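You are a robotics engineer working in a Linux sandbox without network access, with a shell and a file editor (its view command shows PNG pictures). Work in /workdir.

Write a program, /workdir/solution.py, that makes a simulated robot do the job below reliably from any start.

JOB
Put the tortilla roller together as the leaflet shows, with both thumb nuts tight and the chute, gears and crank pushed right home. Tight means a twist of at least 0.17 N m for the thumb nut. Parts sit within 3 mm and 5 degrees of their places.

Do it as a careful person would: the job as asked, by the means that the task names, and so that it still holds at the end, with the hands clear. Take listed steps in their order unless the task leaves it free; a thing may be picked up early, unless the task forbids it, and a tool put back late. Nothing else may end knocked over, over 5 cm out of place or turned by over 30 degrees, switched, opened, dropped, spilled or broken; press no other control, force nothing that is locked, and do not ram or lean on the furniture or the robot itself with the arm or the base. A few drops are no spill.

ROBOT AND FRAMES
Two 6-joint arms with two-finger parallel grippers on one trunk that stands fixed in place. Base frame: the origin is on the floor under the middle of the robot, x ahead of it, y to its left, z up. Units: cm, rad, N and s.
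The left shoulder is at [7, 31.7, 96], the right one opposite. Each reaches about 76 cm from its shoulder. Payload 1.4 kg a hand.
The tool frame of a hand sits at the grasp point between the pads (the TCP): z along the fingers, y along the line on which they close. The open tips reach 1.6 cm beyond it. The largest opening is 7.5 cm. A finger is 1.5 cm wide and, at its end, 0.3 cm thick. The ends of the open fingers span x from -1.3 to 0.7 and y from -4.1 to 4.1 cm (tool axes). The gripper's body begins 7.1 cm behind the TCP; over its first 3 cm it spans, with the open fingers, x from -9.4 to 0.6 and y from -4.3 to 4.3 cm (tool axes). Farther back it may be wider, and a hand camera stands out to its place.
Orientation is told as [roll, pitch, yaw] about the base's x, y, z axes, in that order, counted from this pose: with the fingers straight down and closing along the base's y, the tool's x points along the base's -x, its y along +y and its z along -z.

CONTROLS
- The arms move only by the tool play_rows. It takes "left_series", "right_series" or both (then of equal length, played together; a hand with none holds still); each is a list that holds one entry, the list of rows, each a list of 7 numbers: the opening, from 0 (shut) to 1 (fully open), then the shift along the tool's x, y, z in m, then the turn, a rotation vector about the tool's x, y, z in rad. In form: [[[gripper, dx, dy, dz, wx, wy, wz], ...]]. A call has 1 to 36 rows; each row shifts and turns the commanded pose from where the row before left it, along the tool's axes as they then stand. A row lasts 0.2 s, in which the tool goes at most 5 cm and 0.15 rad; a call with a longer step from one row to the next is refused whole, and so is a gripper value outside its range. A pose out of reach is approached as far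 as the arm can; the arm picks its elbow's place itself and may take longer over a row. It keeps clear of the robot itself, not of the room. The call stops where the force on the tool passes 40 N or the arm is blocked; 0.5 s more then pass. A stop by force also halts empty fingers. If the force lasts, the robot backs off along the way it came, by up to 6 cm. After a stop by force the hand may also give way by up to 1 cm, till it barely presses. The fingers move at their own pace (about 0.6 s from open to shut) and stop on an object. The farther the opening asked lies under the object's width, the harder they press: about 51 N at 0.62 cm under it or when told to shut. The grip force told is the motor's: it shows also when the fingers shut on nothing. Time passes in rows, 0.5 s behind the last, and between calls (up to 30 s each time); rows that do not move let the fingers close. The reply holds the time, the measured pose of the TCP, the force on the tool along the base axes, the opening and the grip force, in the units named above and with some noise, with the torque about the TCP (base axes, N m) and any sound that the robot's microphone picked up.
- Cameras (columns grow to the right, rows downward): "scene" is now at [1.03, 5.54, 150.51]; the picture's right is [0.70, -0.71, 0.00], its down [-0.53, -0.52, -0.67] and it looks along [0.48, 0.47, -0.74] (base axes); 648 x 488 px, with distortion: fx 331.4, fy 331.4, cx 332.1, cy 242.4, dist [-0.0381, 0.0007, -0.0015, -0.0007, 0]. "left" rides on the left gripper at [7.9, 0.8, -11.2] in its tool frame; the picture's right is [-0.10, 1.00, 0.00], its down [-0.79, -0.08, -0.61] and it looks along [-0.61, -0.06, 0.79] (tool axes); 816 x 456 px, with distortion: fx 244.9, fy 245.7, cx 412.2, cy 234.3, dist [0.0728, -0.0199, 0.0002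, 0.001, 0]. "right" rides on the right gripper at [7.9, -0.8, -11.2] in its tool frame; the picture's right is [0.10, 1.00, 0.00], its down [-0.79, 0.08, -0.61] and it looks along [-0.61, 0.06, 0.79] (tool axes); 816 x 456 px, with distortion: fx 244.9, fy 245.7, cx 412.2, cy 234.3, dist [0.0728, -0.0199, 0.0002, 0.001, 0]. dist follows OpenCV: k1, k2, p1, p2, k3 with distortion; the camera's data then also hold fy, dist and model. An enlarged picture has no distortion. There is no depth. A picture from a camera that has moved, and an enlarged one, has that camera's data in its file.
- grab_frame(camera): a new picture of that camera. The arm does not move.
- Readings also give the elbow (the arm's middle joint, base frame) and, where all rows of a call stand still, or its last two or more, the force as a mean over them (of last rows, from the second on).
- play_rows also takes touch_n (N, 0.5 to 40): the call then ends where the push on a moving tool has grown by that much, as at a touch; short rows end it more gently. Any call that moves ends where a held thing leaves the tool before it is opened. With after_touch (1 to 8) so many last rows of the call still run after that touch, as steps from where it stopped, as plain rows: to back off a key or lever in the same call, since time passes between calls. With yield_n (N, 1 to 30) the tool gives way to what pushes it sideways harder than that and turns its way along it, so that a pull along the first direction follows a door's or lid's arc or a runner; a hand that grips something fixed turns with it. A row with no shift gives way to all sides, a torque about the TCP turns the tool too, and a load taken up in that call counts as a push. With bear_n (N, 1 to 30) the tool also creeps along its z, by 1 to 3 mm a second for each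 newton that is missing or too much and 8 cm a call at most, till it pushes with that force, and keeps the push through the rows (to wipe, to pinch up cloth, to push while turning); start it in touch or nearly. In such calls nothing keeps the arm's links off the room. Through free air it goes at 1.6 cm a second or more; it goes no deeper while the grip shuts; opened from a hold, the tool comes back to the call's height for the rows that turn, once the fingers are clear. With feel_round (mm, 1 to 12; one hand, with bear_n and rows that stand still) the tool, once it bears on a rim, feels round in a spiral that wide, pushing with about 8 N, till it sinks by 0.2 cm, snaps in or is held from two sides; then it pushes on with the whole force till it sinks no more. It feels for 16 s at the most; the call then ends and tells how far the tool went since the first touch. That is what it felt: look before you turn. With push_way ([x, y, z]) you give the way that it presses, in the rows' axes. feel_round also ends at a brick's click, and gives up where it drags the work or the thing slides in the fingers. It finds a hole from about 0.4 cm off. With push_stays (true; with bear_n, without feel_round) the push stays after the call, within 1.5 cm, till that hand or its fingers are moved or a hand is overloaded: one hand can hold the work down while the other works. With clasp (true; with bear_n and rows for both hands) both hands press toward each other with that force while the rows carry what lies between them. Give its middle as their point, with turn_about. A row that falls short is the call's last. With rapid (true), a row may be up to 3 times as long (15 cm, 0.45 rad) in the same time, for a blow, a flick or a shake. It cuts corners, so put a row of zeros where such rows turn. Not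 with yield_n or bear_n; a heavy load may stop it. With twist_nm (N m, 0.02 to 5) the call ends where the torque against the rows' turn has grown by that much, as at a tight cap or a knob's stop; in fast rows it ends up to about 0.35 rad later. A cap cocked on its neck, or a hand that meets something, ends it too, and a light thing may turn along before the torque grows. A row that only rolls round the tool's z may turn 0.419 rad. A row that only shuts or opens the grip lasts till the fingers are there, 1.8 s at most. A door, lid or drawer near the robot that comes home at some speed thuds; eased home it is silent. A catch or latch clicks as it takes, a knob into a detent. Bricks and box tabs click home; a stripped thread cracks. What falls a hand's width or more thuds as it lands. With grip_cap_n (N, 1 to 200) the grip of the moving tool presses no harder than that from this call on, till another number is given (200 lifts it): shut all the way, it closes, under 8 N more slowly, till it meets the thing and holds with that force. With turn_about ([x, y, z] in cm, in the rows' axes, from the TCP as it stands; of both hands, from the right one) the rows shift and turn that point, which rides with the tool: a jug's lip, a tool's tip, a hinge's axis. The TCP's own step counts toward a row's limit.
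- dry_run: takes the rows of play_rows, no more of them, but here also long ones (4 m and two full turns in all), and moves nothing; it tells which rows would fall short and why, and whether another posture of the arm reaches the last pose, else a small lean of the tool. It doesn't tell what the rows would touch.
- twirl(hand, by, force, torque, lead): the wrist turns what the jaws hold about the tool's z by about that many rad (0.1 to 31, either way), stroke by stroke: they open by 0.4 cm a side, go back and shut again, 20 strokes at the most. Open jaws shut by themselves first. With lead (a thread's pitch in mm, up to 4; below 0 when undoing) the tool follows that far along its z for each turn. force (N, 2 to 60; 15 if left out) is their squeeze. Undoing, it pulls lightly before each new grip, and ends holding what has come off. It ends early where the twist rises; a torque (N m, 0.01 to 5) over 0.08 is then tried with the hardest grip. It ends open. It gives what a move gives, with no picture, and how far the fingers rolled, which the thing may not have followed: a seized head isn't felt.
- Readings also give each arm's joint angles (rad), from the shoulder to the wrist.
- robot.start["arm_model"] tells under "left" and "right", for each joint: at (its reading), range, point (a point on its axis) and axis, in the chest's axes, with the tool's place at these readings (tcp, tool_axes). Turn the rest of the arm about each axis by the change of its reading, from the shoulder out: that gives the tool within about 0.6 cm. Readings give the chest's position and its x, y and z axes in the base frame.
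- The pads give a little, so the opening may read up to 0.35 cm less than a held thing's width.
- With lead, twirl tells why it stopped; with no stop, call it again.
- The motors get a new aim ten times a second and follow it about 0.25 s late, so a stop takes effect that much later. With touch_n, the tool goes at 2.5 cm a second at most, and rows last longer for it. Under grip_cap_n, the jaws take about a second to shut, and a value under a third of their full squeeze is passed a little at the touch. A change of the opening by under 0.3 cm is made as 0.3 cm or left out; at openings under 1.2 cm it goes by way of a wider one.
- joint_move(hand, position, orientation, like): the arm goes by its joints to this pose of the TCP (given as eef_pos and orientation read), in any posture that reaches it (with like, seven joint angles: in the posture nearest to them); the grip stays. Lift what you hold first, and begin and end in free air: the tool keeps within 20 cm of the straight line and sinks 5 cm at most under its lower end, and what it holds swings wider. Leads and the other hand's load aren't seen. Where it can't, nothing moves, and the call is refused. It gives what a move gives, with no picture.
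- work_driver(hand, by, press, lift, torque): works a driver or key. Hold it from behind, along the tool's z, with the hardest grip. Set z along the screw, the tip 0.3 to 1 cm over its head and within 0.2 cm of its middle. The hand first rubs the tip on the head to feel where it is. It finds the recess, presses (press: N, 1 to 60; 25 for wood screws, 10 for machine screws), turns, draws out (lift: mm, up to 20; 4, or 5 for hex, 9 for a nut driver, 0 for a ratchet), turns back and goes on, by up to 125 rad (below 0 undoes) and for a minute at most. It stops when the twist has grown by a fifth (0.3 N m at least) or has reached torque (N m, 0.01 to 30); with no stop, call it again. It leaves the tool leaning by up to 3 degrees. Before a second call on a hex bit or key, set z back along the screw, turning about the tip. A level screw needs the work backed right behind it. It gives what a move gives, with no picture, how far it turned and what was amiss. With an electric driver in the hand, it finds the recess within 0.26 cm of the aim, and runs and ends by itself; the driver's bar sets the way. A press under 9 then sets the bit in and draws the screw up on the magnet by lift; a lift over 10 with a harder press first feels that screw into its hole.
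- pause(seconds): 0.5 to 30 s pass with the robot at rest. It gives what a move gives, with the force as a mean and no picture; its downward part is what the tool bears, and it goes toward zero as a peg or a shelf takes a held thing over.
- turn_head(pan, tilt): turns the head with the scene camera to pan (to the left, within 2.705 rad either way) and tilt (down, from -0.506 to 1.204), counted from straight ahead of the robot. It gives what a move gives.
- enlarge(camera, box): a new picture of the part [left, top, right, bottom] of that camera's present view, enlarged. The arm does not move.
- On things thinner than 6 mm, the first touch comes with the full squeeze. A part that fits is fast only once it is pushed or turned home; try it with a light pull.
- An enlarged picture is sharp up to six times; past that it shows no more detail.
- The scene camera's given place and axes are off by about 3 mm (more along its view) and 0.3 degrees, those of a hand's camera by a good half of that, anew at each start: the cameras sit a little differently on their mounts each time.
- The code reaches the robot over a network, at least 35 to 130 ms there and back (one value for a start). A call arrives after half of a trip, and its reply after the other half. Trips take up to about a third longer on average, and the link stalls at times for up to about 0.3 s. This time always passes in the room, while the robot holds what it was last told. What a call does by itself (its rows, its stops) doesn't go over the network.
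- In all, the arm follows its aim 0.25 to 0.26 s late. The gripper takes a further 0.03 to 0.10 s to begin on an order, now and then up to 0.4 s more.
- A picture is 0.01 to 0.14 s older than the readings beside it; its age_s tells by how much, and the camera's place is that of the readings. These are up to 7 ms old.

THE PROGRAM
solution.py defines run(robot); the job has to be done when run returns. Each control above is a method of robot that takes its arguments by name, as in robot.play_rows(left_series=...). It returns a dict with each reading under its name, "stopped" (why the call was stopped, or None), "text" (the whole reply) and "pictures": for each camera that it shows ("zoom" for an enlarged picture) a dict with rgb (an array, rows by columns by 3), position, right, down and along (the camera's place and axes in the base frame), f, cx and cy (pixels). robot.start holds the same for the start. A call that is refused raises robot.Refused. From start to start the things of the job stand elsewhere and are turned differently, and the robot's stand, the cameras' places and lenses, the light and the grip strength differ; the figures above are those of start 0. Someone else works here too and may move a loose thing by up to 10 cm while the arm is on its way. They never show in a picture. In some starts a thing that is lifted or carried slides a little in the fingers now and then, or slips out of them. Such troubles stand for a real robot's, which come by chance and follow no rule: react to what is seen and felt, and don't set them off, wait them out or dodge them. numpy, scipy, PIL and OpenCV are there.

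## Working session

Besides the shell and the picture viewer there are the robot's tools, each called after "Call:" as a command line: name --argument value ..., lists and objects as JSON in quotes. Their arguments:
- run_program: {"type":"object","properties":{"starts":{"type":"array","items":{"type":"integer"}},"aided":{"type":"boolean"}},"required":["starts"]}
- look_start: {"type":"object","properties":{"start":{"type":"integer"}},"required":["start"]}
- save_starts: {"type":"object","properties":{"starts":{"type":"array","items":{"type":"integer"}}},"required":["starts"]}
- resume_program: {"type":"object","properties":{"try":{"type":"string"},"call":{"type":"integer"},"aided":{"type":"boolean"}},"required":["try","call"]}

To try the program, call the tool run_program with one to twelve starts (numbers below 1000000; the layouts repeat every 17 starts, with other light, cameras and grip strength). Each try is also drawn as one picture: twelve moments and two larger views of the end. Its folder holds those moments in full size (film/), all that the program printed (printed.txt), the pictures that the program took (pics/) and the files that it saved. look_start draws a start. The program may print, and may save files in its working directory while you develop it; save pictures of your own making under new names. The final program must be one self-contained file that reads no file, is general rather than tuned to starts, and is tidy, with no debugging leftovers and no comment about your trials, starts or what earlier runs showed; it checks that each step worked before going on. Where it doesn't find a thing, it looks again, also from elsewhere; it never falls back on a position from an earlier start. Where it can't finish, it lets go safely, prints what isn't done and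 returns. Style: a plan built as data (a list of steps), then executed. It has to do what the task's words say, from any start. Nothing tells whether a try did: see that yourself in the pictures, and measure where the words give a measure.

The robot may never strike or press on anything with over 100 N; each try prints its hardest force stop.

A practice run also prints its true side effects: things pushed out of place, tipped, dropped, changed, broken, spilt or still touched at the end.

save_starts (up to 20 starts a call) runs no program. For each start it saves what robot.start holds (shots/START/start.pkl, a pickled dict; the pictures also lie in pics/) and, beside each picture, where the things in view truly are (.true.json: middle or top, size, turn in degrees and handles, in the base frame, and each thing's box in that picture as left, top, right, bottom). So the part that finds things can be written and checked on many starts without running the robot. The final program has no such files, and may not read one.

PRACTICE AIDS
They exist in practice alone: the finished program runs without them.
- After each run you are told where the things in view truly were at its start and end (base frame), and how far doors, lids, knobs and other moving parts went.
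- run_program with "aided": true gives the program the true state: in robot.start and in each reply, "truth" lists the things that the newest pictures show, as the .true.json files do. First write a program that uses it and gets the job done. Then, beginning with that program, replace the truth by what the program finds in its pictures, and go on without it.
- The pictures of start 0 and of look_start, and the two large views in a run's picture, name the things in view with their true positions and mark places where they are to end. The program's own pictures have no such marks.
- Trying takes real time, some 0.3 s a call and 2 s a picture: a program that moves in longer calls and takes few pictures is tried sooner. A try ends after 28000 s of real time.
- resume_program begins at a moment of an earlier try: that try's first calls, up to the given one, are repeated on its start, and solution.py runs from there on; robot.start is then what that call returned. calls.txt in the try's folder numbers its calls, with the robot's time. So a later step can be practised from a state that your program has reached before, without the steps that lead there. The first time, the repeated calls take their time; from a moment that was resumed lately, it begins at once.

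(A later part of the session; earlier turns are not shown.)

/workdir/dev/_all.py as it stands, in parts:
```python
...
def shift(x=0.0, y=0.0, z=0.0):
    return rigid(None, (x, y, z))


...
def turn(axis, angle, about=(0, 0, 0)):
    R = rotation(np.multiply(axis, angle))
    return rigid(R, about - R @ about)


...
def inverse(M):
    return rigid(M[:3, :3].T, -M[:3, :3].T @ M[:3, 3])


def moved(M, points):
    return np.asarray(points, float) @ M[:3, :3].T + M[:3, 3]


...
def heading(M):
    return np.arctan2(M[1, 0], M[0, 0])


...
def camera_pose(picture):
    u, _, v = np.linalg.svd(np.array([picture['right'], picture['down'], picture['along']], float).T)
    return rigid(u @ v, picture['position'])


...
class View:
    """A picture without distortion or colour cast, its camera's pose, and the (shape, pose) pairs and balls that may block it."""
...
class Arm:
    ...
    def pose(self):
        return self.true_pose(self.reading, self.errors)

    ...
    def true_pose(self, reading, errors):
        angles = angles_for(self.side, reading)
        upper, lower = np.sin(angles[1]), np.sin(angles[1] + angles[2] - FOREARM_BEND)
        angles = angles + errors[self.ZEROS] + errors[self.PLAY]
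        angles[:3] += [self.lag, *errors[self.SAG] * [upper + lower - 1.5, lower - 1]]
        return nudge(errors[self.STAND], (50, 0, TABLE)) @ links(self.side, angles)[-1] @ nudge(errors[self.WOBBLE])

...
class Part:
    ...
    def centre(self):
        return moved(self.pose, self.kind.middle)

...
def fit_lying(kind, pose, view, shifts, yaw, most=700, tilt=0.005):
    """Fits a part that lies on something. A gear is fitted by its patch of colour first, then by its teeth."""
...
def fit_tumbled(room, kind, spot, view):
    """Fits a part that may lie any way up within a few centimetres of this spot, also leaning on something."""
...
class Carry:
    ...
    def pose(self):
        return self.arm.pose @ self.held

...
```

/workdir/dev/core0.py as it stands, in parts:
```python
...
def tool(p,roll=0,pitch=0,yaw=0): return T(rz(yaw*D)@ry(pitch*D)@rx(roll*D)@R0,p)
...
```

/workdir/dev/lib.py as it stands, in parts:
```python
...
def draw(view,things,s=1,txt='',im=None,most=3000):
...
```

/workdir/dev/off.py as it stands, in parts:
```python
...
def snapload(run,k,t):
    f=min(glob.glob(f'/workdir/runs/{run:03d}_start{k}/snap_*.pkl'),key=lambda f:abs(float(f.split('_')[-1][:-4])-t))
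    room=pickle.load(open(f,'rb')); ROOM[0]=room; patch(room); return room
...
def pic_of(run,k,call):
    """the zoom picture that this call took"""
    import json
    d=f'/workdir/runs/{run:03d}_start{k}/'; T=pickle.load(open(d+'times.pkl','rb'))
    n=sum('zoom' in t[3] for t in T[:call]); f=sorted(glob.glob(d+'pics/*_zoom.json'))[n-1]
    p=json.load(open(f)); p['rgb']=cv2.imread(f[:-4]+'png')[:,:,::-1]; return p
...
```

```bash
cd /workdir; grep -n "BAR = \|^BAR\|rests" src/c_models.py | head -30; grep -n "def set_down" -A14 src/j_find.py; grep -n "def lying" -A10 src/*.py; cat /tmp/w/t5.py; cat dev/full.py | head -120
```

```text
68:    def __init__(self, name, colour, shape, solids, ways, rests, alike=(np.eye(4),), axle=None, release=0.7):
74:        self.rests = [self.grounded(M) for M in rests]
189:def set_down(room, view, kind, pose):
190-    """The pose that looks the same in the view, with the thing resting on the board or on the table."""
191-    centre = moved(pose, kind.middle)
192-    height = centre[2] - moved(pose, kind.skin)[:, 2].min() + room.ground(centre)
193-    return shift(*view.on_plane(view.project(centre), height) - centre) @ pose
194-
195-
196-def sightings(room, view, kind, rests):
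197-    """Fits of the kind on the map with how well each convinces, best first."""
198-    free, found = unexplained(room, view), []
199-    view.blocked_by = room.sights([room.board]) + [(FRAME, room.frame)]
200-    for score, pose in candidates(room, view, kind, rests, free):
201-        pose = set_down(room, view, kind, pose)
202-        fit = fit_lying(kind, pose, view, (0.4, 0.4, 0.01), 0.06, 280)
203-        columns, rows = np.clip(view.project(moved(fit.pose, kind.core)).astype(int), 0, view.size - 1).T
src/j_find.py:143:def lying(kind, rests):
src/j_find.py-144-    """The unlike ways in which a thing can lie: each of its rests at close enough headings."""
src/j_find.py-145-    for rest in rests:
src/j_find.py-146-        same = 2 if kind in (*ROLLERS, GEAR) else 1 if kind is NUT else sum((rest @ M @ inverse(rest))[2, 2] > 0.99 for M in kind.alike)
src/j_find.py-147-        on_end = kind.axle is not None and abs(rest[2, :3] @ kind.axle) > 0.9
src/j_find.py-148-        half = 0.01 if on_end else 0.55 if kind is LEAFLET else np.pi / same
src/j_find.py-149-        for yaw in np.arange(-half, half, min(1.1 / min(kind.size, 16), 0.26)):
src/j_find.py-150-            yield turn(Z, yaw) @ rest
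src/j_find.py-151-
src/j_find.py-152-
src/j_find.py-153-def candidates(room, view, kind, rests, free):
from cases import *
room=snapload(69,97,569); L=open('/workdir/runs/069_start97/log.txt').read()
i=L.index('fit#225 '); call=int(re.search(r'call(\d+)',L[i:])[1])-1
p=pic_of(69,97,call); arm=room.arms[0]; cam=camera_pose(p); tool=arm.true_pose(cam@inverse(arm.mount),arm.errors)
view=View(p,tool@arm.mount,gains=arm.gains); part=next(q for q in room.parts if q.lost)
spot=moved(room.frame,(17.6,-11.0,1.0)); print(spot,part.centre)
f=fit_tumbled(room,BAR,spot,view); print(f.match,f.weakest,f.count,moved(f.pose,BAR.middle).round(2),f.pose[:3,2].round(2))
g=fit_lying(BAR,shift(*part.centre[:2],TABLE)@turn(Z,heading(part.pose))@BAR.rests[2],view,(0.8,0.8,0.3),0.1); print(g.match,g.weakest,moved(g.pose,BAR.middle).round(2))
cv2.imwrite('/workdir/pics/v.png',np.hstack([draw(view,[(BAR.shape,x.pose)],txt=f'{x.match:.2f}',most=500) for x in (f,g)]))
"""the whole plan with logs and snapshots"""
from run import *
import json
OPT=json.load(open('/workdir/dev/opt.json'))
_print=print
def P(*a): _print(*a,flush=True)
def snapshot(room,tag):
    link=room.link; robot=link.robot; link.robot=None; room.calls=CALLS[0]
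    pics=link.readings.pop('pictures',None)
    for o in (*room.arms,room.head):
        o.lens.slopes,o.lens.paints={}, {}
    View.__getstate__=_viewstate
    pickle.dump(room,open(f"snap_{link.readings['time']:.1f}.pkl",'wb')); link.robot=robot; del View.__getstate__
    P(f"== {tag} (call {CALLS[0]}, t={link.readings['time']:.0f}, real {time.time()-T0:.0f})")
def _red(self): return (_kind,(self.name,))
def _kind(name): return next(k for k in vars(lib).values() if isinstance(k,Kind) and k.name==name)
Kind.__reduce__=_red
def _viewstate(self):
    d=dict(self.__dict__); d.update(smooth=None,tones=None,rgb=None,slopes={},paints={},blocked_by=[]); return d
def wrap_fn(owner,name,after=None,before=None):
    f=getattr(owner,name)
    def g(*a,**k):
        if before: before(*a,**k)
        r=f(*a,**k)
        if after: after(r,*a,**k)
        return r
    setattr(owner,name,g)
ROOM=[None]
def patch(room):
    for p in room.parts: p.__dict__.setdefault('perched',False); p.__dict__.setdefault('lost',False)
    for k,v in dict(toppled=set(),missed_at=collections.defaultdict(list),poor_holds=[],wanted=collections.Counter(),unseen=np.zeros((0,3))).items(): room.__dict__.setdefault(k,v)
    for a in (*room.arms,room.head): a.__dict__.setdefault('gains',1)
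    for a in room.arms: a.__dict__.setdefault('at_rest',False)
def R(M): return rel(ROOM[0],M)
wrap_fn(lib,'attempt',before=lambda room,step,failed: snapshot(room,step.title+(' AFTER SETBACK' if failed else '')))
wrap_fn(lib,'gauge',after=lambda r,room,slot: P(f' gauge {slot.name} {r:.2f}'))
wrap_fn(lib,'read_square',after=lambda r,*a: P(f' square {wrap(r,np.pi/2)/DEG:.1f}'))
wrap_fn(lib,'end_match',after=lambda r,*a: P(f'   ends {r:.2f}'))
wrap_fn(lib,'look_for',after=lambda r,room,view,kinds,l: cv2.imwrite(f'map{CALLS[0]}.jpg',draw(view.unbounded(),room.sights(),most=500)) if kinds[0] is NUT else 0)
wrap_fn(lib,'balance_colours',after=lambda r,room,c: P(' gains',c.gains))
wrap_fn(lib,'survey',after=lambda r,room: 0)
def _hold(h,pl,arms,near=None):
    if h is None: P(' hold NONE'); return
    T=inverse(pl.room.frame)@pl.part.pose@h.same@h.grip; P(f' hold {pl.kind.name} {h.arm.name} cost={h.cost:.1f} w={h.width:.1f} p={T[:3,3].round(1)} z={T[:3,2].round(2)} y={T[:3,1].round(2)}')
wrap_fn(Planner,'hold',after=_hold)
def _entry(e,pl,c,rest_first=False):
    if e is None: P(' entry NONE'); return
    T=inverse(pl.room.frame)@c.tool_for(e.poses[-1]); P(f' entry final={e.rest is None} cost={e.cost:.1f} p={T[:3,3].round(1)} z={T[:3,2].round(2)} y={T[:3,1].round(2)}')
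wrap_fn(Planner,'entry',after=_entry)
wrap_fn(Carry,'measure',after=lambda r,c: P(f'  at {R(c.pose)}',r))
wrap_fn(Carry,'lead',after=lambda r,c,*a: P(f'  led {R(c.pose)} f={c.arm.force}'))
wrap_fn(Carry,'let_go',before=lambda c: P(f'  let go {R(c.pose)}'))
wrap_fn(lib,'pinch',after=lambda r,room,p,h: P(f'  grip {h.arm.opening}'))
T0=time.time()
_c=Link.call
def capped(self,control,**a):
    if self.readings['time']>OPT.get('cap',1900): raise RuntimeError('time cap')
    return _c(self,control,**a)
Link.call=capped
def run(robot):
    VERB[0]=OPT.get('verb',0)
    if robot.start['time']>0.5:
        k=os.path.basename(os.getcwd()).split('_')[1]
        f=min(sorted(glob.glob(f"/workdir/runs/*_{k}/snap_*.pkl"))[::-1],key=lambda f:abs(float(f.split('_')[-1][:-4])-robot.start['time']))
        room=pickle.load(open(f,'rb')); P('time',robot.start['time'],f)
        room.link.robot=robot; room.link.readings.update(robot.start); CALLS[0]=room.calls; P('resumed from',f)
    else: room=Room(Link(robot))
    ROOM[0]=room
    patch(room)
    if 'clear the way for the chute' in room.done: room.done.add('find what the head could not see')
    if OPT.get('exec'): exec(OPT['exec'])
    if 'until' in OPT: del lib.PLAN[OPT['until']:]
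    lib.MOST_SETBACKS=OPT.get('setbacks',4)
    out=sys.stdout; sys.stdout=open('log.txt','w')
    try:
        exec(open('/workdir/dev/'+OPT['test']).read(),dict(globals(),room=room)) if OPT.get('test') else lib.work(room,robot.Refused)
        snapshot(room,'end'); free_the_hands(room)
        photo(room,moved(room.frame,FRAME_BOX*1.5),'end')
    except Exception: traceback.print_exc(file=sys.stdout)
    P({k:round(v) for k,v in SPENT.items()},'cpu',round(time.process_time()))
    pickle.dump(TIMES,open('times.pkl','wb'))
    sys.stdout.close(); sys.stdout=out
    L=open('log.txt').read().split('\n')
    print(*[l[:200] for l in L if l.startswith(('Setback','Traceback')) or 'rror' in l],*[l for l in L if l.startswith('==')][-1:],f'undone {sum(not is_done(room,s) for s in lib.PLAN)}',sep='\n')
```

```bash
cd /workdir; ls -d tries/069* 2>/dev/null | head -3; ls; D=$(ls -d */069*97* 2>/dev/null | head -1); echo $D; grep -n "Setback\|refit\|gauge" $D/printed.txt | head -60
```

```text
build.sh
dev
fits.sh
good_60.py
log.sh
mk.sh
mock.sh
montage.py
pics
runs
shots
solution.py
src
start0
sub.py
tile.py
truths.py
runs/069_start97
1:Setback at "lay the plain roller in the rear slots": the left arm was stopped: stopped in row 4 (left hand): the held thing left the tool; the commanded pose is now the measured one.
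2:Setback at "lay the forming roller in the front slots": the forming roller is not where it was.
3:Setback at "put a bearing bar on the right wall": the left arm was stopped: stopped in row 6 (left hand): the held thing left the tool; the commanded pose is now the measured one.
4:Setback at "put a bearing bar on the right wall": the bar is not where it was.
5:Setback at "put a bearing bar on the right wall": the bar is not where it was.
6:Setback at "tighten the right thumb nut": the nut is not tight.
7:Setback at "tighten the right thumb nut": the nut is not tight.
8:Setback at "tighten the right thumb nut": the nut is not tight.
9:Setback at "tighten the right thumb nut": the nut is not tight.
10:Setback at "tighten the right thumb nut": the nut is not tight.
11:Setback at "set the hopper on the rods": the hopper does not go in.
12:Setback at "set the hopper on the rods": the hopper does not go in.
13:Setback at "set the hopper on the rods": the hopper does not go in.
```

```bash
cd /workdir; cat dev/opt.json; echo; L=runs/069_start97/log.txt; grep -n "fit#22[0-9] \|fit#21[5-9] \|fit#23[0-5] \|^==\|Setback" $L | sed -n '1,200p' | cut -c1-220 | sed -n '18,60p'; sed -n 60,217p src/c_models.py | grep -n "BAR" ; grep -n "^BAR" -B8 -A6 src/c_models.py
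```

```text
{"setbacks":6,"verb":1,"cap":3000}

533:   fit#217 bar m=0.75 w=0.70 n=351 d=[ 0.01 -0.01 -0.02] [0.  0.3 0.1] 0.1s
541:   fit#218 frame m=0.69 w=0.59 n=280 d=[-0.07  0.11  0.17] [-0.1 -0.4  0.3] 0.1s
542:   fit#219 frame m=0.71 w=0.61 n=282 d=[-0.07  0.1   0.17] [-0.  -0.4  0.3] 0.0s
543:   fit#220 bar m=0.88 w=0.85 n=306 d=[ 0.   -0.06 -0.04] [ 0.  -0.2 -0.3] 0.2s
547:   fit#221 bar m=0.80 w=0.65 n=338 d=[-0.05 -0.06  0.02] [-0.  -0.1 -0. ] 0.1s
554:   fit#222 bar m=0.82 w=0.77 n=306 d=[-0.05 -0.    0.04] [-0.1 -0.   0.2] 0.1s
557:Setback at "put a bearing bar on the right wall": the left arm was stopped: stopped in row 6 (left hand): the held thing left the tool; the commanded pose is now the measured one.
558:== put a bearing bar on the right wall AFTER SETBACK (call 339, t=536, real 802)
568:   fit#223 frame m=0.67 w=0.63 n=352 d=[-0.11 -0.01  0.08] [-0.1 -0.4  0.3] 0.1s
569:   fit#224 frame m=0.66 w=0.62 n=353 d=[-0.12 -0.01  0.08] [-0.1 -0.4  0.3] 0.0s
570:   fit#225 bar m=0.61 w=0.59 n=296 d=[ 0.63 -0.03 -1.07] [-0.2 -0.6 -0.3] 0.1s
571:   fit#226 bar m=0.61 w=0.59 n=296 d=[ 0.63 -0.03 -1.07] [-0.2 -0.6 -0.3] 0.1s
572:   fit#227 bar m=0.44 w=0.43 n=276 d=[ 0.57 -0.19 -1.02] [ 0.   0.3 -0.3] 0.1s
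573:   fit#228 bar m=0.44 w=0.43 n=276 d=[ 1.07 -1.05 -1.02] [-0.   0.3 -0.3] 0.0s
574:   fit#229 bar m=0.61 w=0.60 n=297 d=[ 1.12 -0.89 -1.06] [-0.2 -0.6 -0.3] 0.1s
575:   fit#230 bar m=0.61 w=0.60 n=297 d=[ 1.62 -0.03 -1.06] [-0.2 -0.6 -0.3] 0.1s
576:   fit#231 bar m=0.61 w=0.60 n=297 d=[ 1.12  0.84 -1.06] [-0.2 -0.6 -0.3] 0.1s
577:   fit#232 bar m=0.44 w=0.43 n=275 d=[ 1.07  0.68 -1.02] [-0.   0.3 -0.3] 0.0s
581:   fit#233 bar m=0.49 w=0.42 n=335 d=[-0.02  0.01  0.02] [-0.1  0.1 -0. ] 0.1s
582:   fit#234 bar m=0.49 w=0.41 n=336 d=[-0.02  0.01  0.01] [-0.   0.3 -0. ] 0.1s
583:   fit#235 bar m=0.50 w=0.42 n=335 d=[-1.02  0.01  0.02] [-0.1  0.1 -0. ] 0.1s
597:Setback at "put a bearing bar on the right wall": the bar is not where it was.
598:== put a bearing bar on the right wall AFTER SETBACK (call 357, t=569, real 862)
634:Setback at "put a bearing bar on the right wall": the bar is not where it was.
635:== put a bearing bar on the right wall AFTER SETBACK (call 373, t=609, real 920)
744:== start a thumb nut on the left stud (call 426, t=694, real 1029)
806:== tighten the left thumb nut (call 456, t=732, real 1081)
893:== start a thumb nut on the right stud (call 520, t=879, real 1248)
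968:== tighten the right thumb nut (call 557, t=926, real 1307)
1204:Setback at "tighten the right thumb nut": the nut is not tight.
1205:== tighten the right thumb nut AFTER SETBACK (call 755, t=1233, real 1637)
1269:Setback at "tighten the right thumb nut": the nut is not tight.
1270:== tighten the right thumb nut AFTER SETBACK (call 808, t=1309, real 1712)
1299:Setback at "tighten the right thumb nut": the nut is not tight.
1300:== tighten the right thumb nut AFTER SETBACK (call 832, t=1341, real 1743)
1395:Setback at "tighten the right thumb nut": the nut is not tight.
1396:== tighten the right thumb nut AFTER SETBACK (call 910, t=1458, real 1865)
1425:Setback at "tighten the right thumb nut": the nut is not tight.
1426:== tighten the right thumb nut AFTER SETBACK (call 934, t=1490, real 1897)
1460:== put a gear on the plain roller (call 963, t=1526, real 1932)
1636:== push the rear gear home (call 1050, t=1616, real 2034)
1666:== put a gear on the forming roller (call 1068, t=1640, real 2053)
1774:== push the front gear home (call 1113, t=1702, real 2110)
127:CHUTE, BAR, NUT, GEAR, CRANK, HOPPER = chute(), bar(), nut(), gear(), crank(), hopper()
```

```bash
cd /workdir; cat src/j_find.py | sed -n 196,290p; grep -n "def ground" -A10 src/*.py; cat /tmp/w/cases.py 2>/dev/null | head -40 || cat dev/cases.py | head -40
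```

```text
def sightings(room, view, kind, rests):
    """Fits of the kind on the map with how well each convinces, best first."""
    free, found = unexplained(room, view), []
    view.blocked_by = room.sights([room.board]) + [(FRAME, room.frame)]
    for score, pose in candidates(room, view, kind, rests, free):
        pose = set_down(room, view, kind, pose)
        fit = fit_lying(kind, pose, view, (0.4, 0.4, 0.01), 0.06, 280)
        columns, rows = np.clip(view.project(moved(fit.pose, kind.core)).astype(int), 0, view.size - 1).T
        colour = np.average(cv2.blur(view.paint(kind.colour), (7, 7))[rows, columns], weights=free[rows, columns] + 0.01)
        found.append((fit.match * (0.5 + 0.5 * colour) * (min(score / 0.12, 1) * min(0.1 + 2 * free[rows, columns].mean(), 1)) ** 0.5, fit))
    return sorted(found, key=lambda entry: -entry[0])


def look_for(room, view, kinds, leniency):
    """Gives the missing parts of these kinds, which look alike on the map, the places that convince."""
    missing = [part for part in room.parts if part.kind in kinds and part.pose is None]
    if not missing:
        return
    kind, poses = missing[0].kind, []
    rests = kind.rests if kind in room.toppled else kind.rests[:1 + (kind in (CRANK, GEAR))]
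    missed = room.missed_at[kind]
    found = [(score * 0.85 ** sum(norm(moved(fit.pose, kind.middle) - spot) < 1 for spot in missed), fit.pose)
             for score, fit in sightings(room, view, kind, rests)]
    for score, pose in sorted(found, key=lambda entry: -entry[0]):
        apart = all(norm(moved(pose, kind.middle) - moved(other, kind.middle)) > 2.1 for other in poses)
        if score > leniency * 0.7 ** room.wanted[kind] * CONVINCING.get(kind, 0.57) and apart and len(poses) < len(missing):
            poses.append(pose)
    if kind in ROLLERS:
        def shade(pose):
            return np.median(view.smooth.sum(2)[footprint(view, [rod(1.7, -6, 6, at=pose @ ALONG_X)]) > 0])

        poses.sort(key=shade, reverse=True)
        if len(poses) == 1 and shade(poses[0]) < 1.07 * np.median(view.smooth.sum(2)):
            missing.reverse()
        poses = [right_way_round(part.kind, pose, view, 0) for part, pose in zip(missing, poses)]
    for part, pose in zip(missing, poses):
        part.pose = pose


def missing_things(room):
    return [part for part in room.parts if part.pose is None and part is not room.leaflet]


def search(room, view, leniency=1.0):
    """Looks on this map for all that is missing."""
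    for kinds in SEARCH_ORDER:
        look_for(room, view, kinds, leniency)
    for part in room.parts:
        if len(part.kind.grips) and part.pose is None:
            room.toppled.add(part.kind)
        elif len(part.kind.grips) and not (part.slot or part.perched):
            part.pose = set_down(room, view, part.kind, part.pose)


def confirm(room, view):
    """Forgets the places of the things that are lost, and of those that the map ought to show there and doesn't."""
    for part in room.parts:
        part.pose, part.lost = None if part.lost else part.pose, False
    for part in room.parts:
        if part.pose is not None and part.slot is None:
            view.blocked_by = room.sights([room.board, part]) + [(FRAME, room.frame)]
            fit = fit_lying(part.kind, part.pose, view, (0.2, 0.2, 0.01), 0.03, 280)
            if fit.count > 0.5 * len(Outline(part.kind.shape, part.pose, view.unbounded(), 280).points):
                shown = fit.match > 0.8 * CONVINCING.get(part.kind, 0.57)
                part.pose, part.perched = fit.pose if shown else None, part.perched and shown


def search_from_head(room):
    """Maps the table; if something doesn't show, once more with the arms parked elsewhere."""
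    hidden = clear_the_view(room, TABLE_SPOTS, SPOT_WEIGHTS)
    view = map_from_head(room)
    confirm(room, view)
    search(room, view)
    if missing_things(room):
        hidden &= clear_the_view(room, TABLE_SPOTS, SPOT_WEIGHTS * np.where(hidden, 1, 0.03))
        search(room, map_from_head(room), 0.9)
    room.unseen = TABLE_SPOTS[hidden]


def search_from_hands(room):
    """Looks for what is still missing with the hands' cameras, first where the head saw least."""
    for spot in sorted(HIDING_SPOTS, key=lambda spot: -(np.linalg.norm(room.unseen - spot, axis=1) < 14).sum()):
        if room.hands and missing_things(room):
            with contextlib.suppress(Trouble):
                search(room, map_from_hand(room, spot), 1.1)
    clear_the_view(room, MACHINE_SPOTS, 0.2)


def survey(room):
    """Finds all loose things, or makes sure that they still lie where they did."""
    fixtures = [(part, part.pose) for part in (room.leaflet, room.board)]
    search_from_head(room)
    search_from_hands(room)
    for part, pose in fixtures:
        part.pose = pose if part.pose is None else part.pose
src/c_models.py:76:    def grounded(self, M):
src/c_models.py-77-        """The pose with this turn in which the part just touches the ground, over the origin."""
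src/c_models.py-78-        return shift(*-moved(M, self.middle)[:2], -moved(M, self.skin)[:, 2].min()) @ M
src/c_models.py-79-
src/c_models.py-80-
src/c_models.py-81-FULL_TURN = range(0, 360, 10)
src/c_models.py-82-UPRIGHT = np.eye(4)
src/c_models.py-83-
src/c_models.py-84-
src/c_models.py-85-def chute():
src/c_models.py-86-    wall = np.array([(-7.25, 0), (7.25, 0), (7.25, 5.8), (5.25, 5.8), (-7.25, 1.8)])
--
src/f_room.py:48:    def ground(self, point):
src/f_room.py-49-        on_board = self.board.pose is not None and (np.abs(moved(inverse(self.board.pose), point))[:2] < BOARD.shape.high[:2]).all()
src/f_room.py-50-        return TABLE + BOARD_TOP * on_board
src/f_room.py-51-
src/f_room.py-52-    def obstacles(self, arm, without=(), more=()):
src/f_room.py-53-        solids = ROBOT_SOLIDS + list(more)
src/f_room.py-54-        if self.frame is not None:
src/f_room.py-55-            solids = solids + placed(WORKTOP + FRAME_SOLIDS + BACKDROP * (self.leaflet.pose is None), self.frame)
src/f_room.py-56-        solids = solids + [solid for part in self.parts if part.pose is not None and part not in without for solid in part.solids]
src/f_room.py-57-        return Obstacles(solids + [solid for other in self.arms if arm not in (None, other) for solid in other.solids()])
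src/f_room.py-58-
from off import *
import re
def cases():
    out=[]
    for f in sorted(glob.glob('/workdir/runs/0[4-6]*_start*/log.txt')):
        d=f.split('/')[-2]; run,k=int(d[:3]),int(d.split('start')[1]); L=open(f).read().split('\n')
        if not os.path.exists(f[:-7]+'times.pkl') or not re.search(r'\(call 0,',L[0]+L[1]+L[2]): continue
        for i,l in enumerate(L):
            m=re.match(r'Setback at ".*": the (\w+).* is not where it was',l)
            if m:
                nxt=next(x for x in L[i:] if x.startswith('==')); call=int(re.search(r'call (\d+)',nxt)[1]); t=float(re.search(r't=(\d+)',nxt)[1])
                side=None
                out.append((run,k,m[1],call,t,side))
    return out
def load(c):
    run,k,name,call,t,side=c
    room=snapload(run,k,t); p=pic_of(run,k,call); arm=min(room.arms,key=lambda a:norm((a.pose@a.mount)[:3,3]-p['position']))
    view=View(p,arm.pose@arm.mount,gains=arm.gains)
    part=next((q for q in room.parts if q.kind.name.startswith(name) and q.lost),None)
    view.blocked_by=[(hand_shape(arm.opening),arm.pose)]+room.sights([room.board,part])+[(FRAME,room.frame)]
    return room,part,view
if __name__=='__main__':
    for c in cases(): print(c)
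```

```bash
cd /workdir; L=runs/069_start97/log.txt; sed -n 558,743p $L | grep -v "frame m=" | cut -c1-170; sed -n 95,110p src/c_models.py; grep -n "def bar" -A12 src/c_models.py
```

```text
== put a bearing bar on the right wall AFTER SETBACK (call 339, t=536, real 802)
  let go [14.54 -7.4  11.22] [   1.7    2.8 -179.9]
   call340 left {} p=[51.64, 3.45, 88.04] f=[-0.8, 0.6, -0.3] tq=[0.03, -0.04, 0.04] o=2.52 g=0.0  
   call341 left {} p=[49.75, 3.41, 90.33] f=[2.1, -2.1, -0.4] tq=[-0.04, 0.0, -0.03] o=2.52 g=0.1  
   call342 left {} p=[19.18, 38.78, 102.63] f=[0.8, 1.0, 1.9] tq=[-0.02, 0.0, -0.04] o=2.52 g=0.1  
   call343 left {} p=[16.23, 42.85, 102.13] f=[-0.2, -1.5, -0.6] tq=[0.0, -0.01, -0.01] o=2.52 g=0.0  
   call350 left {} p=[19.48, 38.9, 102.32] f=[0.7, 0.3, 0.3] tq=[-0.03, 0.01, -0.05] o=2.52 g=0.1  
 hold bar left cost=2.2 w=1.8 p=[ 17.6 -11.8   2.6] z=[ 0.08  0.49 -0.87] y=[-0.99  0.17  0.  ]
   call351 left {} p=[45.78, 0.71, 80.2] f=[-2.0, 2.4, 0.3] tq=[0.03, 0.02, -0.06] o=4.81 g=0.1  
   call352 left {} p=[45.79, 0.73, 80.16] f=[-1.4, 0.8, 1.0] tq=[0.05, -0.04, 0.02] o=4.81 g=0.1  
   fit#225 bar m=0.61 w=0.59 n=296 d=[ 0.63 -0.03 -1.07] [-0.2 -0.6 -0.3] 0.1s
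   fit#226 bar m=0.61 w=0.59 n=296 d=[ 0.63 -0.03 -1.07] [-0.2 -0.6 -0.3] 0.1s
   fit#227 bar m=0.44 w=0.43 n=276 d=[ 0.57 -0.19 -1.02] [ 0.   0.3 -0.3] 0.1s
   fit#228 bar m=0.44 w=0.43 n=276 d=[ 1.07 -1.05 -1.02] [-0.   0.3 -0.3] 0.0s
   fit#229 bar m=0.61 w=0.60 n=297 d=[ 1.12 -0.89 -1.06] [-0.2 -0.6 -0.3] 0.1s
   fit#230 bar m=0.61 w=0.60 n=297 d=[ 1.62 -0.03 -1.06] [-0.2 -0.6 -0.3] 0.1s
   fit#231 bar m=0.61 w=0.60 n=297 d=[ 1.12  0.84 -1.06] [-0.2 -0.6 -0.3] 0.1s
   fit#232 bar m=0.44 w=0.43 n=275 d=[ 1.07  0.68 -1.02] [-0.   0.3 -0.3] 0.0s
 hold bar left cost=2.7 w=1.8 p=[ 17.6 -11.2   1.6] z=[ 0.09  0.5  -0.86] y=[-0.98  0.17  0.  ]
   call355 left {} p=[47.54, 0.42, 77.57] f=[-1.9, 0.9, 0.3] tq=[0.01, -0.03, 0.05] o=3.0 g=0.1  
   call356 left {} p=[47.54, 0.42, 77.58] f=[-2.1, 1.6, 0.6] tq=[0.04, -0.01, 0.02] o=3.0 g=0.1  
   fit#233 bar m=0.49 w=0.42 n=335 d=[-0.02  0.01  0.02] [-0.1  0.1 -0. ] 0.1s
   fit#234 bar m=0.49 w=0.41 n=336 d=[-0.02  0.01  0.01] [-0.   0.3 -0. ] 0.1s
   fit#235 bar m=0.50 w=0.42 n=335 d=[-1.02  0.01  0.02] [-0.1  0.1 -0. ] 0.1s
   fit#236 bar m=0.49 w=0.41 n=336 d=[-0.52 -0.86  0.01] [-0.   0.3 -0. ] 0.1s
   fit#237 bar m=0.49 w=0.41 n=337 d=[ 0.48 -0.86 -0.02] [ 0.   0.6 -0. ] 0.1s
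   fit#238 bar m=0.49 w=0.41 n=335 d=[0.98 0.01 0.02] [-0.1  0.1 -0. ] 0.1s
   fit#239 bar m=0.49 w=0.42 n=335 d=[0.48 0.87 0.02] [-0.1  0.1 -0. ] 0.1s
   fit#240 bar m=0.49 w=0.42 n=335 d=[-0.52  0.87  0.02] [-0.1  0.1 -0. ] 0.1s
   fit#241 bar m=0.50 w=0.42 n=336 d=[-0.03  0.01 -0.02] [-9.7  0.8  0. ] 0.1s
   fit#242 bar m=0.32 w=0.27 n=321 d=[ 0.27 -0.04  0.03] [-5.1  1.7  0.4] 0.0s
   fit#243 bar m=0.43 w=0.37 n=341 d=[-0.17  0.05 -0.54] [ 1.7 -0.4  0.1] 0.0s
   fit#244 bar m=0.49 w=0.41 n=335 d=[-0.03  0.   -0.02] [ 6.8 -6.  -0.1] 0.0s
   fit#245 bar m=0.49 w=0.41 n=335 d=[-0.03  0.   -0.02] [ 9.6  0.8 -0.1] 0.1s
   fit#246 bar m=0.41 w=0.34 n=354 d=[ 0.03 -0.02  0.37] [5.4 1.3 0. ] 0.0s
   fit#247 bar m=0.41 w=0.34 n=356 d=[ 0.03 -0.02  0.38] [-1.5  3.9 -0.4] 0.0s
   fit#248 bar m=0.40 w=0.34 n=357 d=[ 0.02 -0.02  0.38] [-8.3  1.1 -0.7] 0.0s
Setback at "put a bearing bar on the right wall": the bar is not where it was.
== put a bearing bar on the right wall AFTER SETBACK (call 357, t=569, real 862)
   call358 left {} p=[19.37, 39.09, 102.09] f=[1.4, 1.5, 1.9] tq=[0.0, -0.04, -0.02] o=3.0 g=0.0  
   call359 left {} p=[16.03, 42.74, 102.05] f=[-1.1, -1.3, -1.9] tq=[0.02, -0.05, 0.02] o=3.0 g=0.1  
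   call366 left {} p=[19.34, 39.1, 102.17] f=[-0.4, -1.1, 0.4] tq=[-0.02, 0.02, -0.03] o=3.0 g=0.0  
 hold bar left cost=2.2 w=1.8 p=[ 17.6 -11.8   2.6] z=[ 0.08  0.49 -0.87] y=[-0.99  0.17  0.  ]
   call367 left {} p=[45.8, 0.34, 80.34] f=[-2.1, 2.4, -0.6] tq=[0.01, 0.04, -0.02] o=4.81 g=0.0  
   call368 left {} p=[45.8, 0.33, 80.35] f=[-1.6, 1.3, 1.0] tq=[0.01, 0.02, -0.05] o=4.81 g=0.1  
   fit#251 bar m=0.61 w=0.59 n=295 d=[ 0.64 -0.03 -1.07] [-0.2 -0.6 -0.3] 0.1s
   fit#252 bar m=0.61 w=0.59 n=295 d=[ 0.64 -0.03 -1.07] [-0.2 -0.6 -0.3] 0.1s
   fit#253 bar m=0.44 w=0.42 n=276 d=[ 0.53 -0.17 -1.01] [ 0.2  0.6 -0.3] 0.0s
   fit#254 bar m=0.44 w=0.42 n=276 d=[ 1.02 -1.04 -1.01] [ 0.2  0.6 -0.3] 0.0s
   fit#255 bar m=0.61 w=0.60 n=296 d=[ 1.13 -0.89 -1.06] [-0.2 -0.6 -0.3] 0.1s
   fit#256 bar m=0.61 w=0.60 n=296 d=[ 1.63 -0.03 -1.06] [-0.2 -0.6 -0.3] 0.1s
   fit#257 bar m=0.61 w=0.59 n=295 d=[ 1.13  0.84 -1.06] [-0.2 -0.6 -0.3] 0.1s
   fit#258 bar m=0.44 w=0.42 n=275 d=[ 1.02  0.69 -1.01] [ 0.2  0.6 -0.3] 0.0s
 hold bar left cost=2.7 w=1.8 p=[ 17.6 -11.2   1.6] z=[ 0.09  0.5  -0.86] y=[-0.98  0.17  0.  ]
   call371 left {} p=[47.52, 0.49, 77.54] f=[-1.8, 1.3, 0.6] tq=[0.02, -0.03, 0.01] o=3.0 g=0.1  
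   call372 left {} p=[47.53, 0.5, 77.55] f=[-2.1, 1.9, 0.8] tq=[0.03, 0.03, 0.04] o=3.0 g=0.1  
   fit#259 bar m=0.50 w=0.41 n=336 d=[-0.06 -0.05 -0.02] [-0.   0.5 -0.1] 0.1s
   fit#260 bar m=0.50 w=0.41 n=338 d=[-0.06 -0.05 -0.02] [-0.   0.6 -0.1] 0.2s
   fit#261 bar m=0.50 w=0.40 n=336 d=[-1.06 -0.05 -0.01] [-0.   0.4 -0.1] 0.1s
   fit#262 bar m=0.50 w=0.41 n=337 d=[-0.56 -0.92 -0.02] [-0.   0.5 -0.1] 0.1s
   fit#263 bar m=0.50 w=0.41 n=338 d=[ 0.44 -0.92 -0.02] [-0.   0.6 -0.1] 0.1s
   fit#264 bar m=0.50 w=0.41 n=337 d=[ 0.94 -0.05 -0.02] [-0.   0.6 -0.1] 0.1s
   fit#265 bar m=0.50 w=0.41 n=336 d=[ 0.44  0.81 -0.01] [-0.   0.5 -0.1] 0.1s
   fit#266 bar m=0.50 w=0.41 n=336 d=[-0.56  0.81 -0.01] [-0.   0.5 -0.1] 0.1s
   fit#267 bar m=0.50 w=0.40 n=325 d=[-0.08 -0.05 -0.02] [-9.7  0.7 -0. ] 0.1s
   fit#268 bar m=0.32 w=0.27 n=323 d=[ 0.22 -0.09  0.04] [-5.1  1.6  0.3] 0.0s
   fit#269 bar m=0.31 w=0.28 n=321 d=[ 0.84 -0.27 -0.31] [ 1.  -2.4 -1.2] 0.0s
   fit#270 bar m=0.50 w=0.40 n=336 d=[-0.08 -0.05 -0.02] [ 6.8 -6.1 -0.2] 0.0s
   fit#271 bar m=0.50 w=0.40 n=335 d=[-0.07 -0.05 -0.02] [ 9.6  0.7 -0.2] 0.0s
   fit#272 bar m=0.41 w=0.33 n=356 d=[-0.02 -0.08  0.39] [ 5.3  0.8 -0. ] 0.0s
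   fit#273 bar m=0.41 w=0.33 n=359 d=[-0.02 -0.07  0.39] [-1.5  3.7 -0.4] 0.0s
   fit#274 bar m=0.45 w=0.33 n=353 d=[-0.06 -0.05 -0.01] [-6.9  7.3 -0.1] 0.0s
Setback at "put a bearing bar on the right wall": the bar is not where it was.
== put a bearing bar on the right wall AFTER SETBACK (call 373, t=609, real 920)
   call374 left {} p=[19.3, 39.1, 101.95] f=[0.7, 0.4, -0.1] tq=[0.04, 0.04, 0.04] o=3.0 g=0.1  
   call375 left {} p=[16.1, 42.83, 102.26] f=[1.1, 0.4, 0.4] tq=[0.01, 0.03, -0.01] o=3.0 g=0.1  
   call382 left {} p=[19.38, 39.1, 102.21] f=[-0.2, 1.9, 0.5] tq=[0.04, -0.04, -0.05] o=3.0 g=0.0  
 hold bar left cost=2.2 w=1.8 p=[ 17.6 -11.8   2.6] z=[ 0.08  0.49 -0.87] y=[-0.99  0.17  0.  ]
   call383 left {} p=[45.71, 0.51, 80.43] f=[-2.1, 1.7, 0.6] tq=[-0.02, 0.03, -0.03] o=4.81 g=0.0  
   call384 left {} p=[45.71, 0.5, 80.44] f=[-1.7, 0.7, 1.2] tq=[0.02, 0.02, -0.01] o=4.81 g=0.0  
   fit#277 bar m=0.61 w=0.59 n=296 d=[ 0.64 -0.03 -1.07] [-0.2 -0.6 -0.3] 0.2s
   fit#278 bar m=0.61 w=0.59 n=296 d=[ 0.64 -0.03 -1.07] [-0.2 -0.6 -0.3] 0.2s
   fit#279 bar m=0.43 w=0.41 n=278 d=[ 0.55 -0.17 -1.02] [ 0.2  0.5 -0.3] 0.1s
   fit#280 bar m=0.43 w=0.40 n=278 d=[ 1.05 -1.04 -1.02] [ 0.2  0.5 -0.3] 0.1s
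   fit#281 bar m=0.61 w=0.59 n=296 d=[ 1.13 -0.89 -1.06] [-0.2 -0.6 -0.3] 0.1s
   fit#282 bar m=0.61 w=0.59 n=297 d=[ 1.63 -0.02 -1.06] [-0.2 -0.6 -0.3] 0.1s
   fit#283 bar m=0.61 w=0.59 n=296 d=[ 1.13  0.84 -1.06] [-0.2 -0.6 -0.3] 0.1s
   fit#284 bar m=0.43 w=0.41 n=278 d=[ 1.05  0.69 -1.02] [ 0.2  0.5 -0.3] 0.1s
 hold bar left cost=2.6 w=1.8 p=[ 17.6 -11.2   1.6] z=[ 0.09  0.5  -0.86] y=[-0.98  0.17  0.  ]
   call387 left {} p=[47.64, 0.46, 77.44] f=[-2.5, 2.5, 0.8] tq=[0.01, 0.05, -0.02] o=3.0 g=0.0  
   call388 left {} p=[47.64, 0.46, 77.46] f=[-1.3, 1.6, 1.1] tq=[0.04, 0.0, 0.01] o=3.0 g=0.0  
   fit#285 bar m=0.51 w=0.40 n=336 d=[-0.11 -0.12 -0.02] [-0.1  0.3 -0.1] 0.1s
   fit#286 bar m=0.51 w=0.40 n=336 d=[-0.11 -0.12 -0.02] [-0.1  0.3 -0.1] 0.1s
   fit#287 bar m=0.51 w=0.39 n=336 d=[-1.1  -0.12 -0.02] [-0.1  0.3 -0.1] 0.1s
   fit#288 bar m=0.51 w=0.40 n=336 d=[-0.61 -0.99 -0.02] [-0.1  0.3 -0.1] 0.1s
   fit#289 bar m=0.51 w=0.40 n=337 d=[ 0.39 -0.99 -0.03] [-0.   0.5 -0.2] 0.1s
   fit#290 bar m=0.51 w=0.40 n=336 d=[ 0.89 -0.12 -0.02] [-0.1  0.3 -0.1] 0.1s
   fit#291 bar m=0.51 w=0.39 n=336 d=[ 0.39  0.74 -0.02] [-0.1  0.3 -0.1] 0.1s
   fit#292 bar m=0.51 w=0.40 n=336 d=[-0.61  0.74 -0.02] [-0.1  0.3 -0.1] 0.1s
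   fit#293 bar m=0.51 w=0.40 n=325 d=[-0.12 -0.12 -0.03] [-9.7  0.8 -0.1] 0.0s
   fit#294 bar m=0.50 w=0.39 n=336 d=[-0.12 -0.12 -0.03] [-6.9 -6.1 -0.1] 0.0s
   fit#295 bar m=0.33 w=0.27 n=323 d=[ 0.14 -0.16  0.04] [ 1.5 -1.  -0.3] 0.1s
   fit#296 bar m=0.51 w=0.39 n=335 d=[-0.12 -0.12 -0.03] [ 6.8 -6.1 -0.2] 0.0s
   fit#297 bar m=0.50 w=0.39 n=335 d=[-0.12 -0.12 -0.03] [ 9.6  0.7 -0.2] 0.0s
   fit#298 bar m=0.47 w=0.33 n=347 d=[-0.11 -0.12 -0.01] [ 6.7  7.2 -0.2] 0.0s
   fit#299 bar m=0.46 w=0.33 n=351 d=[-0.11 -0.12 -0.01] [-0.1 10.1 -0.2] 0.1s
   fit#300 bar m=0.48 w=0.35 n=345 d=[-0.11 -0.12 -0.01] [-7.   7.2 -0.1] 0.1s
   call390 left {'touch_n': 20} p=[48.35, 0.17, 75.9] f=[-4.7, 1.9, 4.4] tq=[0.09, -0.02, 0.06] o=3.0 g=0.1  
   call391 left {} p=[48.32, 0.17, 75.82] f=[-2.4, 1.5, 8.2] tq=[-0.05, 0.08, -0.01] o=3.0 g=0.0  
   call392 left {} p=[48.4, 0.04, 75.85] f=[-3.4, 1.4, 5.4] tq=[0.02, 0.18, -0.05] o=1.7 g=49.9  
  grip 1.7
   call393 left {} p=[48.22, 0.21, 76.85] f=[0.9, -1.5, -1.0] tq=[-0.04, -0.01, 0.0] o=1.7 g=50.3  
   call394 left {} p=[48.22, 0.21, 76.84] f=[2.6, -0.4, -2.2] tq=[-0.04, 0.02, 0.03] o=1.7 g=50.2  
   fit#301 bar m=0.55 w=0.52 n=312 d=[-0.01 -0.01 -0.23] [ 0.3  0.9 -0. ] 0.1s
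   fit#302 bar m=0.55 w=0.52 n=314 d=[-0.01 -0.01 -0.24] [ 0.3  0.9 -0. ] 0.1s
   fit#303 bar m=0.18 w=0.12 n=406 d=[-0.99  0.05 -2.68] [ 8.8 50.9 -1.8] 0.2s
 entry final=True cost=0.0 p=[ 7.8 -0.7 13. ] z=[ 0.    0.51 -0.86] y=[-1. -0. -0.]
   call396 left {} p=[59.07, 10.18, 90.94] f=[-7.3, 2.0, -2.4] tq=[0.0, -0.03, -0.02] o=1.7 g=49.8  
   call397 left {} p=[59.07, 10.18, 90.96] f=[-3.3, 1.1, -0.7] tq=[0.0, -0.02, -0.04] o=1.7 g=49.7  
   fit#306 bar m=0.52 w=0.49 n=190 d=[-0.01 -0.01 -0.04] [ 0.3  0.6 -0.2] 0.1s
  at [ 7.91  0.06 14.  ] [-0.1 -0.1 -0. ] True
   call399 left {} p=[58.97, 10.27, 90.51] f=[3.9, -1.7, 0.1] tq=[0.04, 0.06, -0.01] o=1.7 g=50.8  
   call400 left {} p=[58.96, 10.28, 90.5] f=[4.3, -1.4, 0.3] tq=[-0.02, 0.04, 0.02] o=1.7 g=49.6  
   fit#309 bar m=0.53 w=0.50 n=189 d=[-0.01 -0.02 -0.01] [-0.2  0.3 -0.5] 0.1s
  at [ 7.81 -0.09 13.46] [-0.3  0.1 -0.1] True
   call402 left {} p=[59.03, 10.31, 90.72] f=[-0.2, 0.0, -1.7] tq=[-0.03, -0.02, 0.0] o=1.7 g=50.0  
   call403 left {} p=[59.04, 10.31, 90.73] f=[-0.3, 0.5, -1.2] tq=[0.01, 0.03, 0.0] o=1.7 g=49.6  
   fit#312 bar m=0.53 w=0.50 n=183 d=[0.01 0.01 0.01] [-0.  -0.2  0.1] 0.1s
  at [ 7.78  0.03 13.71] [ 0.3 -0.   0.2] True
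   call405 left {} p=[58.96, 10.29, 89.84] f=[5.6, -3.4, 0.1] tq=[0.01, 0.07, 0.01] o=1.7 g=49.4  
   call406 left {} p=[58.97, 10.3, 89.81] f=[-0.3, 0.5, -1.2] tq=[0.03, 0.02, 0.0] o=1.7 g=50.3  
   fit#315 bar m=0.54 w=0.52 n=186 d=[-0.02 -0.01 -0.06] [ 0.1  0.9 -0.3] 0.0s
   fit#316 bar m=0.55 w=0.53 n=320 d=[-0.   -0.02 -0.01] [-0.3  0.2 -0.4] 0.1s
  at [ 7.77 -0.05 12.75] [-0.6 -0.  -0.2] True
   call409 left {} p=[59.24, 10.09, 89.27] f=[0.1, 0.2, 1.5] tq=[0.02, 0.04, -0.02] o=1.7 g=50.2  
   call410 left {} p=[59.25, 10.09, 89.28] f=[0.9, -1.0, 2.3] tq=[0.02, 0.08, 0.0] o=1.7 g=50.1  
   fit#319 bar m=0.49 w=0.45 n=211 d=[-0.02  0.   -0.06] [ 0.2  0.9 -0.1] 0.1s
   fit#320 bar m=0.55 w=0.54 n=320 d=[-0.02 -0.   -0.01] [ 0.2  0.5 -0.1] 0.1s
  at [ 7.88  0.3  12.28] [ 0.1  0.  -0.2] True
   call413 left {} p=[59.05, 10.16, 90.08] f=[-0.4, 0.7, -1.0] tq=[-0.02, -0.02, 0.0] o=1.7 g=50.0  
   call414 left {} p=[58.86, 9.96, 90.01] f=[-1.2, 0.6, 0.1] tq=[0.0, 0.01, -0.02] o=1.7 g=50.2  
   call415 left {} p=[58.86, 9.96, 90.03] f=[1.6, 0.1, 0.2] tq=[0.03, 0.0, -0.03] o=1.7 g=49.9  
   fit#323 bar m=0.55 w=0.53 n=189 d=[0.02 0.02 0.03] [ 0.2 -0.4  0.4] 0.0s
  at [ 7.93 -0.08 12.97] [-0.1 -0.   0.1] True
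   call417 left {} p=[58.96, 10.34, 89.01] f=[4.1, -2.2, 1.1] tq=[0.01, 0.04, 0.01] o=1.7 g=49.8  
   call418 left {} p=[58.95, 10.35, 88.98] f=[1.7, -0.7, -1.0] tq=[0.02, 0.04, 0.02] o=1.7 g=50.3  
   fit#326 bar m=0.53 w=0.50 n=195 d=[0.01 0.01 0.01] [-0.2 -0.2  0.2] 0.0s
  at [ 7.77 -0.05 11.93] [ 0.2 -0.1  0.1] True
   call420 left {'touch_n': 9} p=[58.98, 10.35, 87.15] f=[3.3, -1.0, 4.7] tq=[0.03, 0.21, 0.01] o=1.7 g=50.5  
  led [ 7.74 -0.06 10.08] [-0.1  0.2 -0. ] f=[ 3.3 -1.   4.7]
   call421 left {} p=[58.98, 10.35, 87.16] f=[2.9, -1.5, 2.9] tq=[0.04, 0.2, 0.0] o=1.7 g=49.7  
   fit#329 bar m=0.47 w=0.43 n=154 d=[0.01 0.01 0.02] [ 0.2 -0.3  0.1] 0.0s
  at [ 7.76 -0.02 10.16] [-0.1  0.1 -0.1] True
  let go [ 7.76 -0.02 10.16] [-0.1  0.1 -0.1]
   call423 left {} p=[59.11, 10.29, 87.1] f=[-3.8, 1.2, 0.5] tq=[0.0, 0.01, 0.01] o=2.48 g=0.1  
   call424 left {} p=[57.4, 10.0, 89.6] f=[2.9, -0.9, -0.2] tq=[-0.02, -0.01, 0.01] o=2.48 g=0.0  
   call425 left {} p=[19.36, 39.32, 102.56] f=[1.8, 0.3, 1.1] tq=[0.02, -0.03, 0.01] o=2.48 g=0.1  
   fit#331 bar m=0.50 w=0.45 n=184 d=[ 0.03  0.08 -0.26] [0.2 2.2 0.1] 0.0s
   fit#332 bar m=0.50 w=0.45 n=184 d=[ 0.03  0.09 -0.3 ] [0.1 2.2 0.1] 0.0s
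   fit#333 bar m=0.50 w=0.45 n=186 d=[ 0.    0.08 -0.69] [0.1 2.2 0.2] 0.0s
   fit#334 bar m=0.43 w=0.38 n=215 d=[ 0.01 -0.06  0.17] [ 0.2 -0.2 -0.2] 0.0s
   fit#335 bar m=0.42 w=0.38 n=215 d=[-0.02 -0.06 -0.25] [ 0.2 -0.2 -0.2] 0.0s
 gauge right wall -0.30
        for y in (-4, -2.5, -1):
            ways += grips((x, y, 3.55 + 0.33 * y), X, -Z, 0.3, (0.55, 0.3), cost=-0.1 * y)
    return Kind('chute', 'any', shape, solids, ways, [UPRIGHT])


def square_end(end):
    """The chamfered square at the left end of a roller."""
    rings = [level(rectangle(-half, half, -half, half), x) for half, x in ((0.295, -end), (0.425, 0.14 - end), (0.425, -8.6))]
    return [loft(rings, at=ALONG_X), lathe([(0.6, -8.6), (0.6, -6.7)], 24, at=ALONG_X)]


def roller(name, right_end, square_right):
    solids = [lathe([(1.87, -6.7), (2.0, -6.57), (2.0, 6.57), (1.87, 6.7)], 48, at=ALONG_X), *square_end(LEFT_END)]
    if square_right:
        solids += [(moved(turn(Z, np.pi), solid[0]), *solid[1:]) for solid in square_end(right_end)]
    else:
118:def bar():
119-    pegs = [((-0.8, y - 0.6, 0), (0.8, y + 0.6, 1)) for y in (-AXLE_Y, AXLE_Y)]
120-    shape = Shape(prism(rectangle(-0.9, 0.9, -4, 4), 1, 2, [circle(0.34, 20)]),
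121-                  *[block(*peg, paint='brass') for peg in pegs], paint='green')
122-    solids = [box((-0.9, -4, 1), (0.9, 4, 2))] + [box(*peg) for peg in pegs]
123-    ways = grips((0, 0, 1.55), X, -Z, 1.8, (0.5, 0.3), FULL_TURN) + grips((0, 1.5, 1.55), X, -Z, 1.8, (0.5, 0.3, 0.1), FULL_TURN, 0.2)
124-    ways += grips((0, 3, 1.55), X, -Z, 1.8, (0.5,), FULL_TURN, 2) + grips((0, 0, 1.5), Z, X, 1.0, (0.2,), range(-30, 31, 10), 2)
125-    return Kind('bar', 'green', shape, solids, ways, [UPRIGHT, turn(Y, np.pi / 2), turn(Y, np.pi)], spins(Z, 2))
126-
127-
128-def nut():
129-    knurl = prism(circle(np.tile([1.228, 1.189], 18), 36), 0.48, 1.6, [circle(0.322, 16)], crease=60)
130-    shape = Shape(knurl, lathe([(0.83, 0), (0.83, 0.48)], paint='brass'))
```

```bash
cd /workdir; grep -n "def pic_of" -A14 dev/off.py /tmp/w/off.py 2>/dev/null | head -40; ls runs/069_start97/pics | wc -l; ls runs/069_start97/pics | sed -n '1,6p;$p'; sed -n '345,360p' runs/069_start97/calls.txt | cut -c1-150
```

```text
dev/off.py:12:def pic_of(run,k,call):
dev/off.py-13-    """the zoom picture that this call took"""
dev/off.py-14-    import json
dev/off.py-15-    d=f'/workdir/runs/{run:03d}_start{k}/'; T=pickle.load(open(d+'times.pkl','rb'))
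dev/off.py-16-    n=sum('zoom' in t[3] for t in T[:call]); f=sorted(glob.glob(d+'pics/*_zoom.json'))[n-1]
dev/off.py-17-    p=json.load(open(f)); p['rgb']=cv2.imread(f[:-4]+'png')[:,:,::-1]; return p
dev/off.py-18-def stand_at(room,arm,p):
dev/off.py-19-    """sets the readings to those of the picture, roughly (the given mount is taken from the start)"""
dev/off.py-20-    cam=camera_pose(p); side=arm.side
dev/off.py-21-    if not hasattr(arm,'given'): raise SystemExit('need arm.given')
dev/off.py-22-    M=cam@inverse(arm.given); old=arm.angles
dev/off.py-23-    room.link.readings[arm.name+'_eef_pos']=M[:3,3]; room.link.readings[arm.name+'_orientation']=Rotation.from_matrix(M[:3,:3]*[-1,1,-1]).as_euler('xyz')
dev/off.py-24-    arm.forget(np.abs(arm.angles-old)*1.2)
dev/off.py-25-def given(room,run,k):
dev/off.py-26-    import json
1682
000_left.json
000_left.png
000_right.json
000_right.png
000_scene.json
000_scene.png
998_zoom.png
345 545.2 s enlarge
346 545.3 s enlarge
347 545.4 s enlarge
348 545.4 s enlarge
349 545.5 s enlarge
350 551.9 s play_rows
351 556.5 s play_rows
352 557.5 s play_rows
353 557.6 s enlarge
354 557.9 s enlarge
355 568.1 s play_rows
356 569.0 s play_rows
357 569.1 s enlarge
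358 584.2 s play_rows
359 585.8 s play_rows
360 585.9 s enlarge
```

```bash
cd /workdir; sed -i "s|f=sorted(glob.glob(d+'pics/\*_zoom.json'))\[n-1\]|f=sorted(glob.glob(d+'pics/*_zoom.json'),key=lambda s:int(s.split('/')[-1].split('_')[0]))[n-1]|" dev/off.py; cd /tmp/w; cat > t5.py <<'E'
from cases import *
room=snapload(69,97,569)
for call in (354,):
    p=pic_of(69,97,call); arm=room.arms[0]; cam=camera_pose(p); tool=arm.true_pose(cam@inverse(arm.mount),arm.errors)
    view=View(p,tool@arm.mount,gains=arm.gains); part=next(q for q in room.parts if q.lost)
    print(part.centre, BAR in room.toppled, part.perched)
    spot=part.centre+[0,0,1]
    f=fit_tumbled(room,BAR,spot,view); print(f.match,f.weakest,f.count,moved(f.pose,BAR.middle).round(2),f.pose[:3,2].round(2))
    g=fit_lying(BAR,shift(*part.centre[:2],TABLE)@turn(Z,heading(part.pose))@BAR.rests[2],view,(0.8,0.8,0.3),0.1); print(g.match,g.weakest,moved(g.pose,BAR.middle).round(2))
    cv2.imwrite('/workdir/pics/v.png',np.hstack([draw(view,[(BAR.shape,x.pose)],txt=f'{x.match:.2f}',most=500) for x in (f,g)]))
E
PYTHONPATH=/workdir/dev:$PYTHONPATH python t5.py | grep -v "fit#"
```

```text
[49.5    0.443 73.954] True False
0.6941909053555787 0.5808480431844891 236 [49.36  0.39 74.82] [-0.01 -0.01 -1.  ]
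0.6791344427570892 0.6017884484962313 [49.39  0.38 74.81]
```

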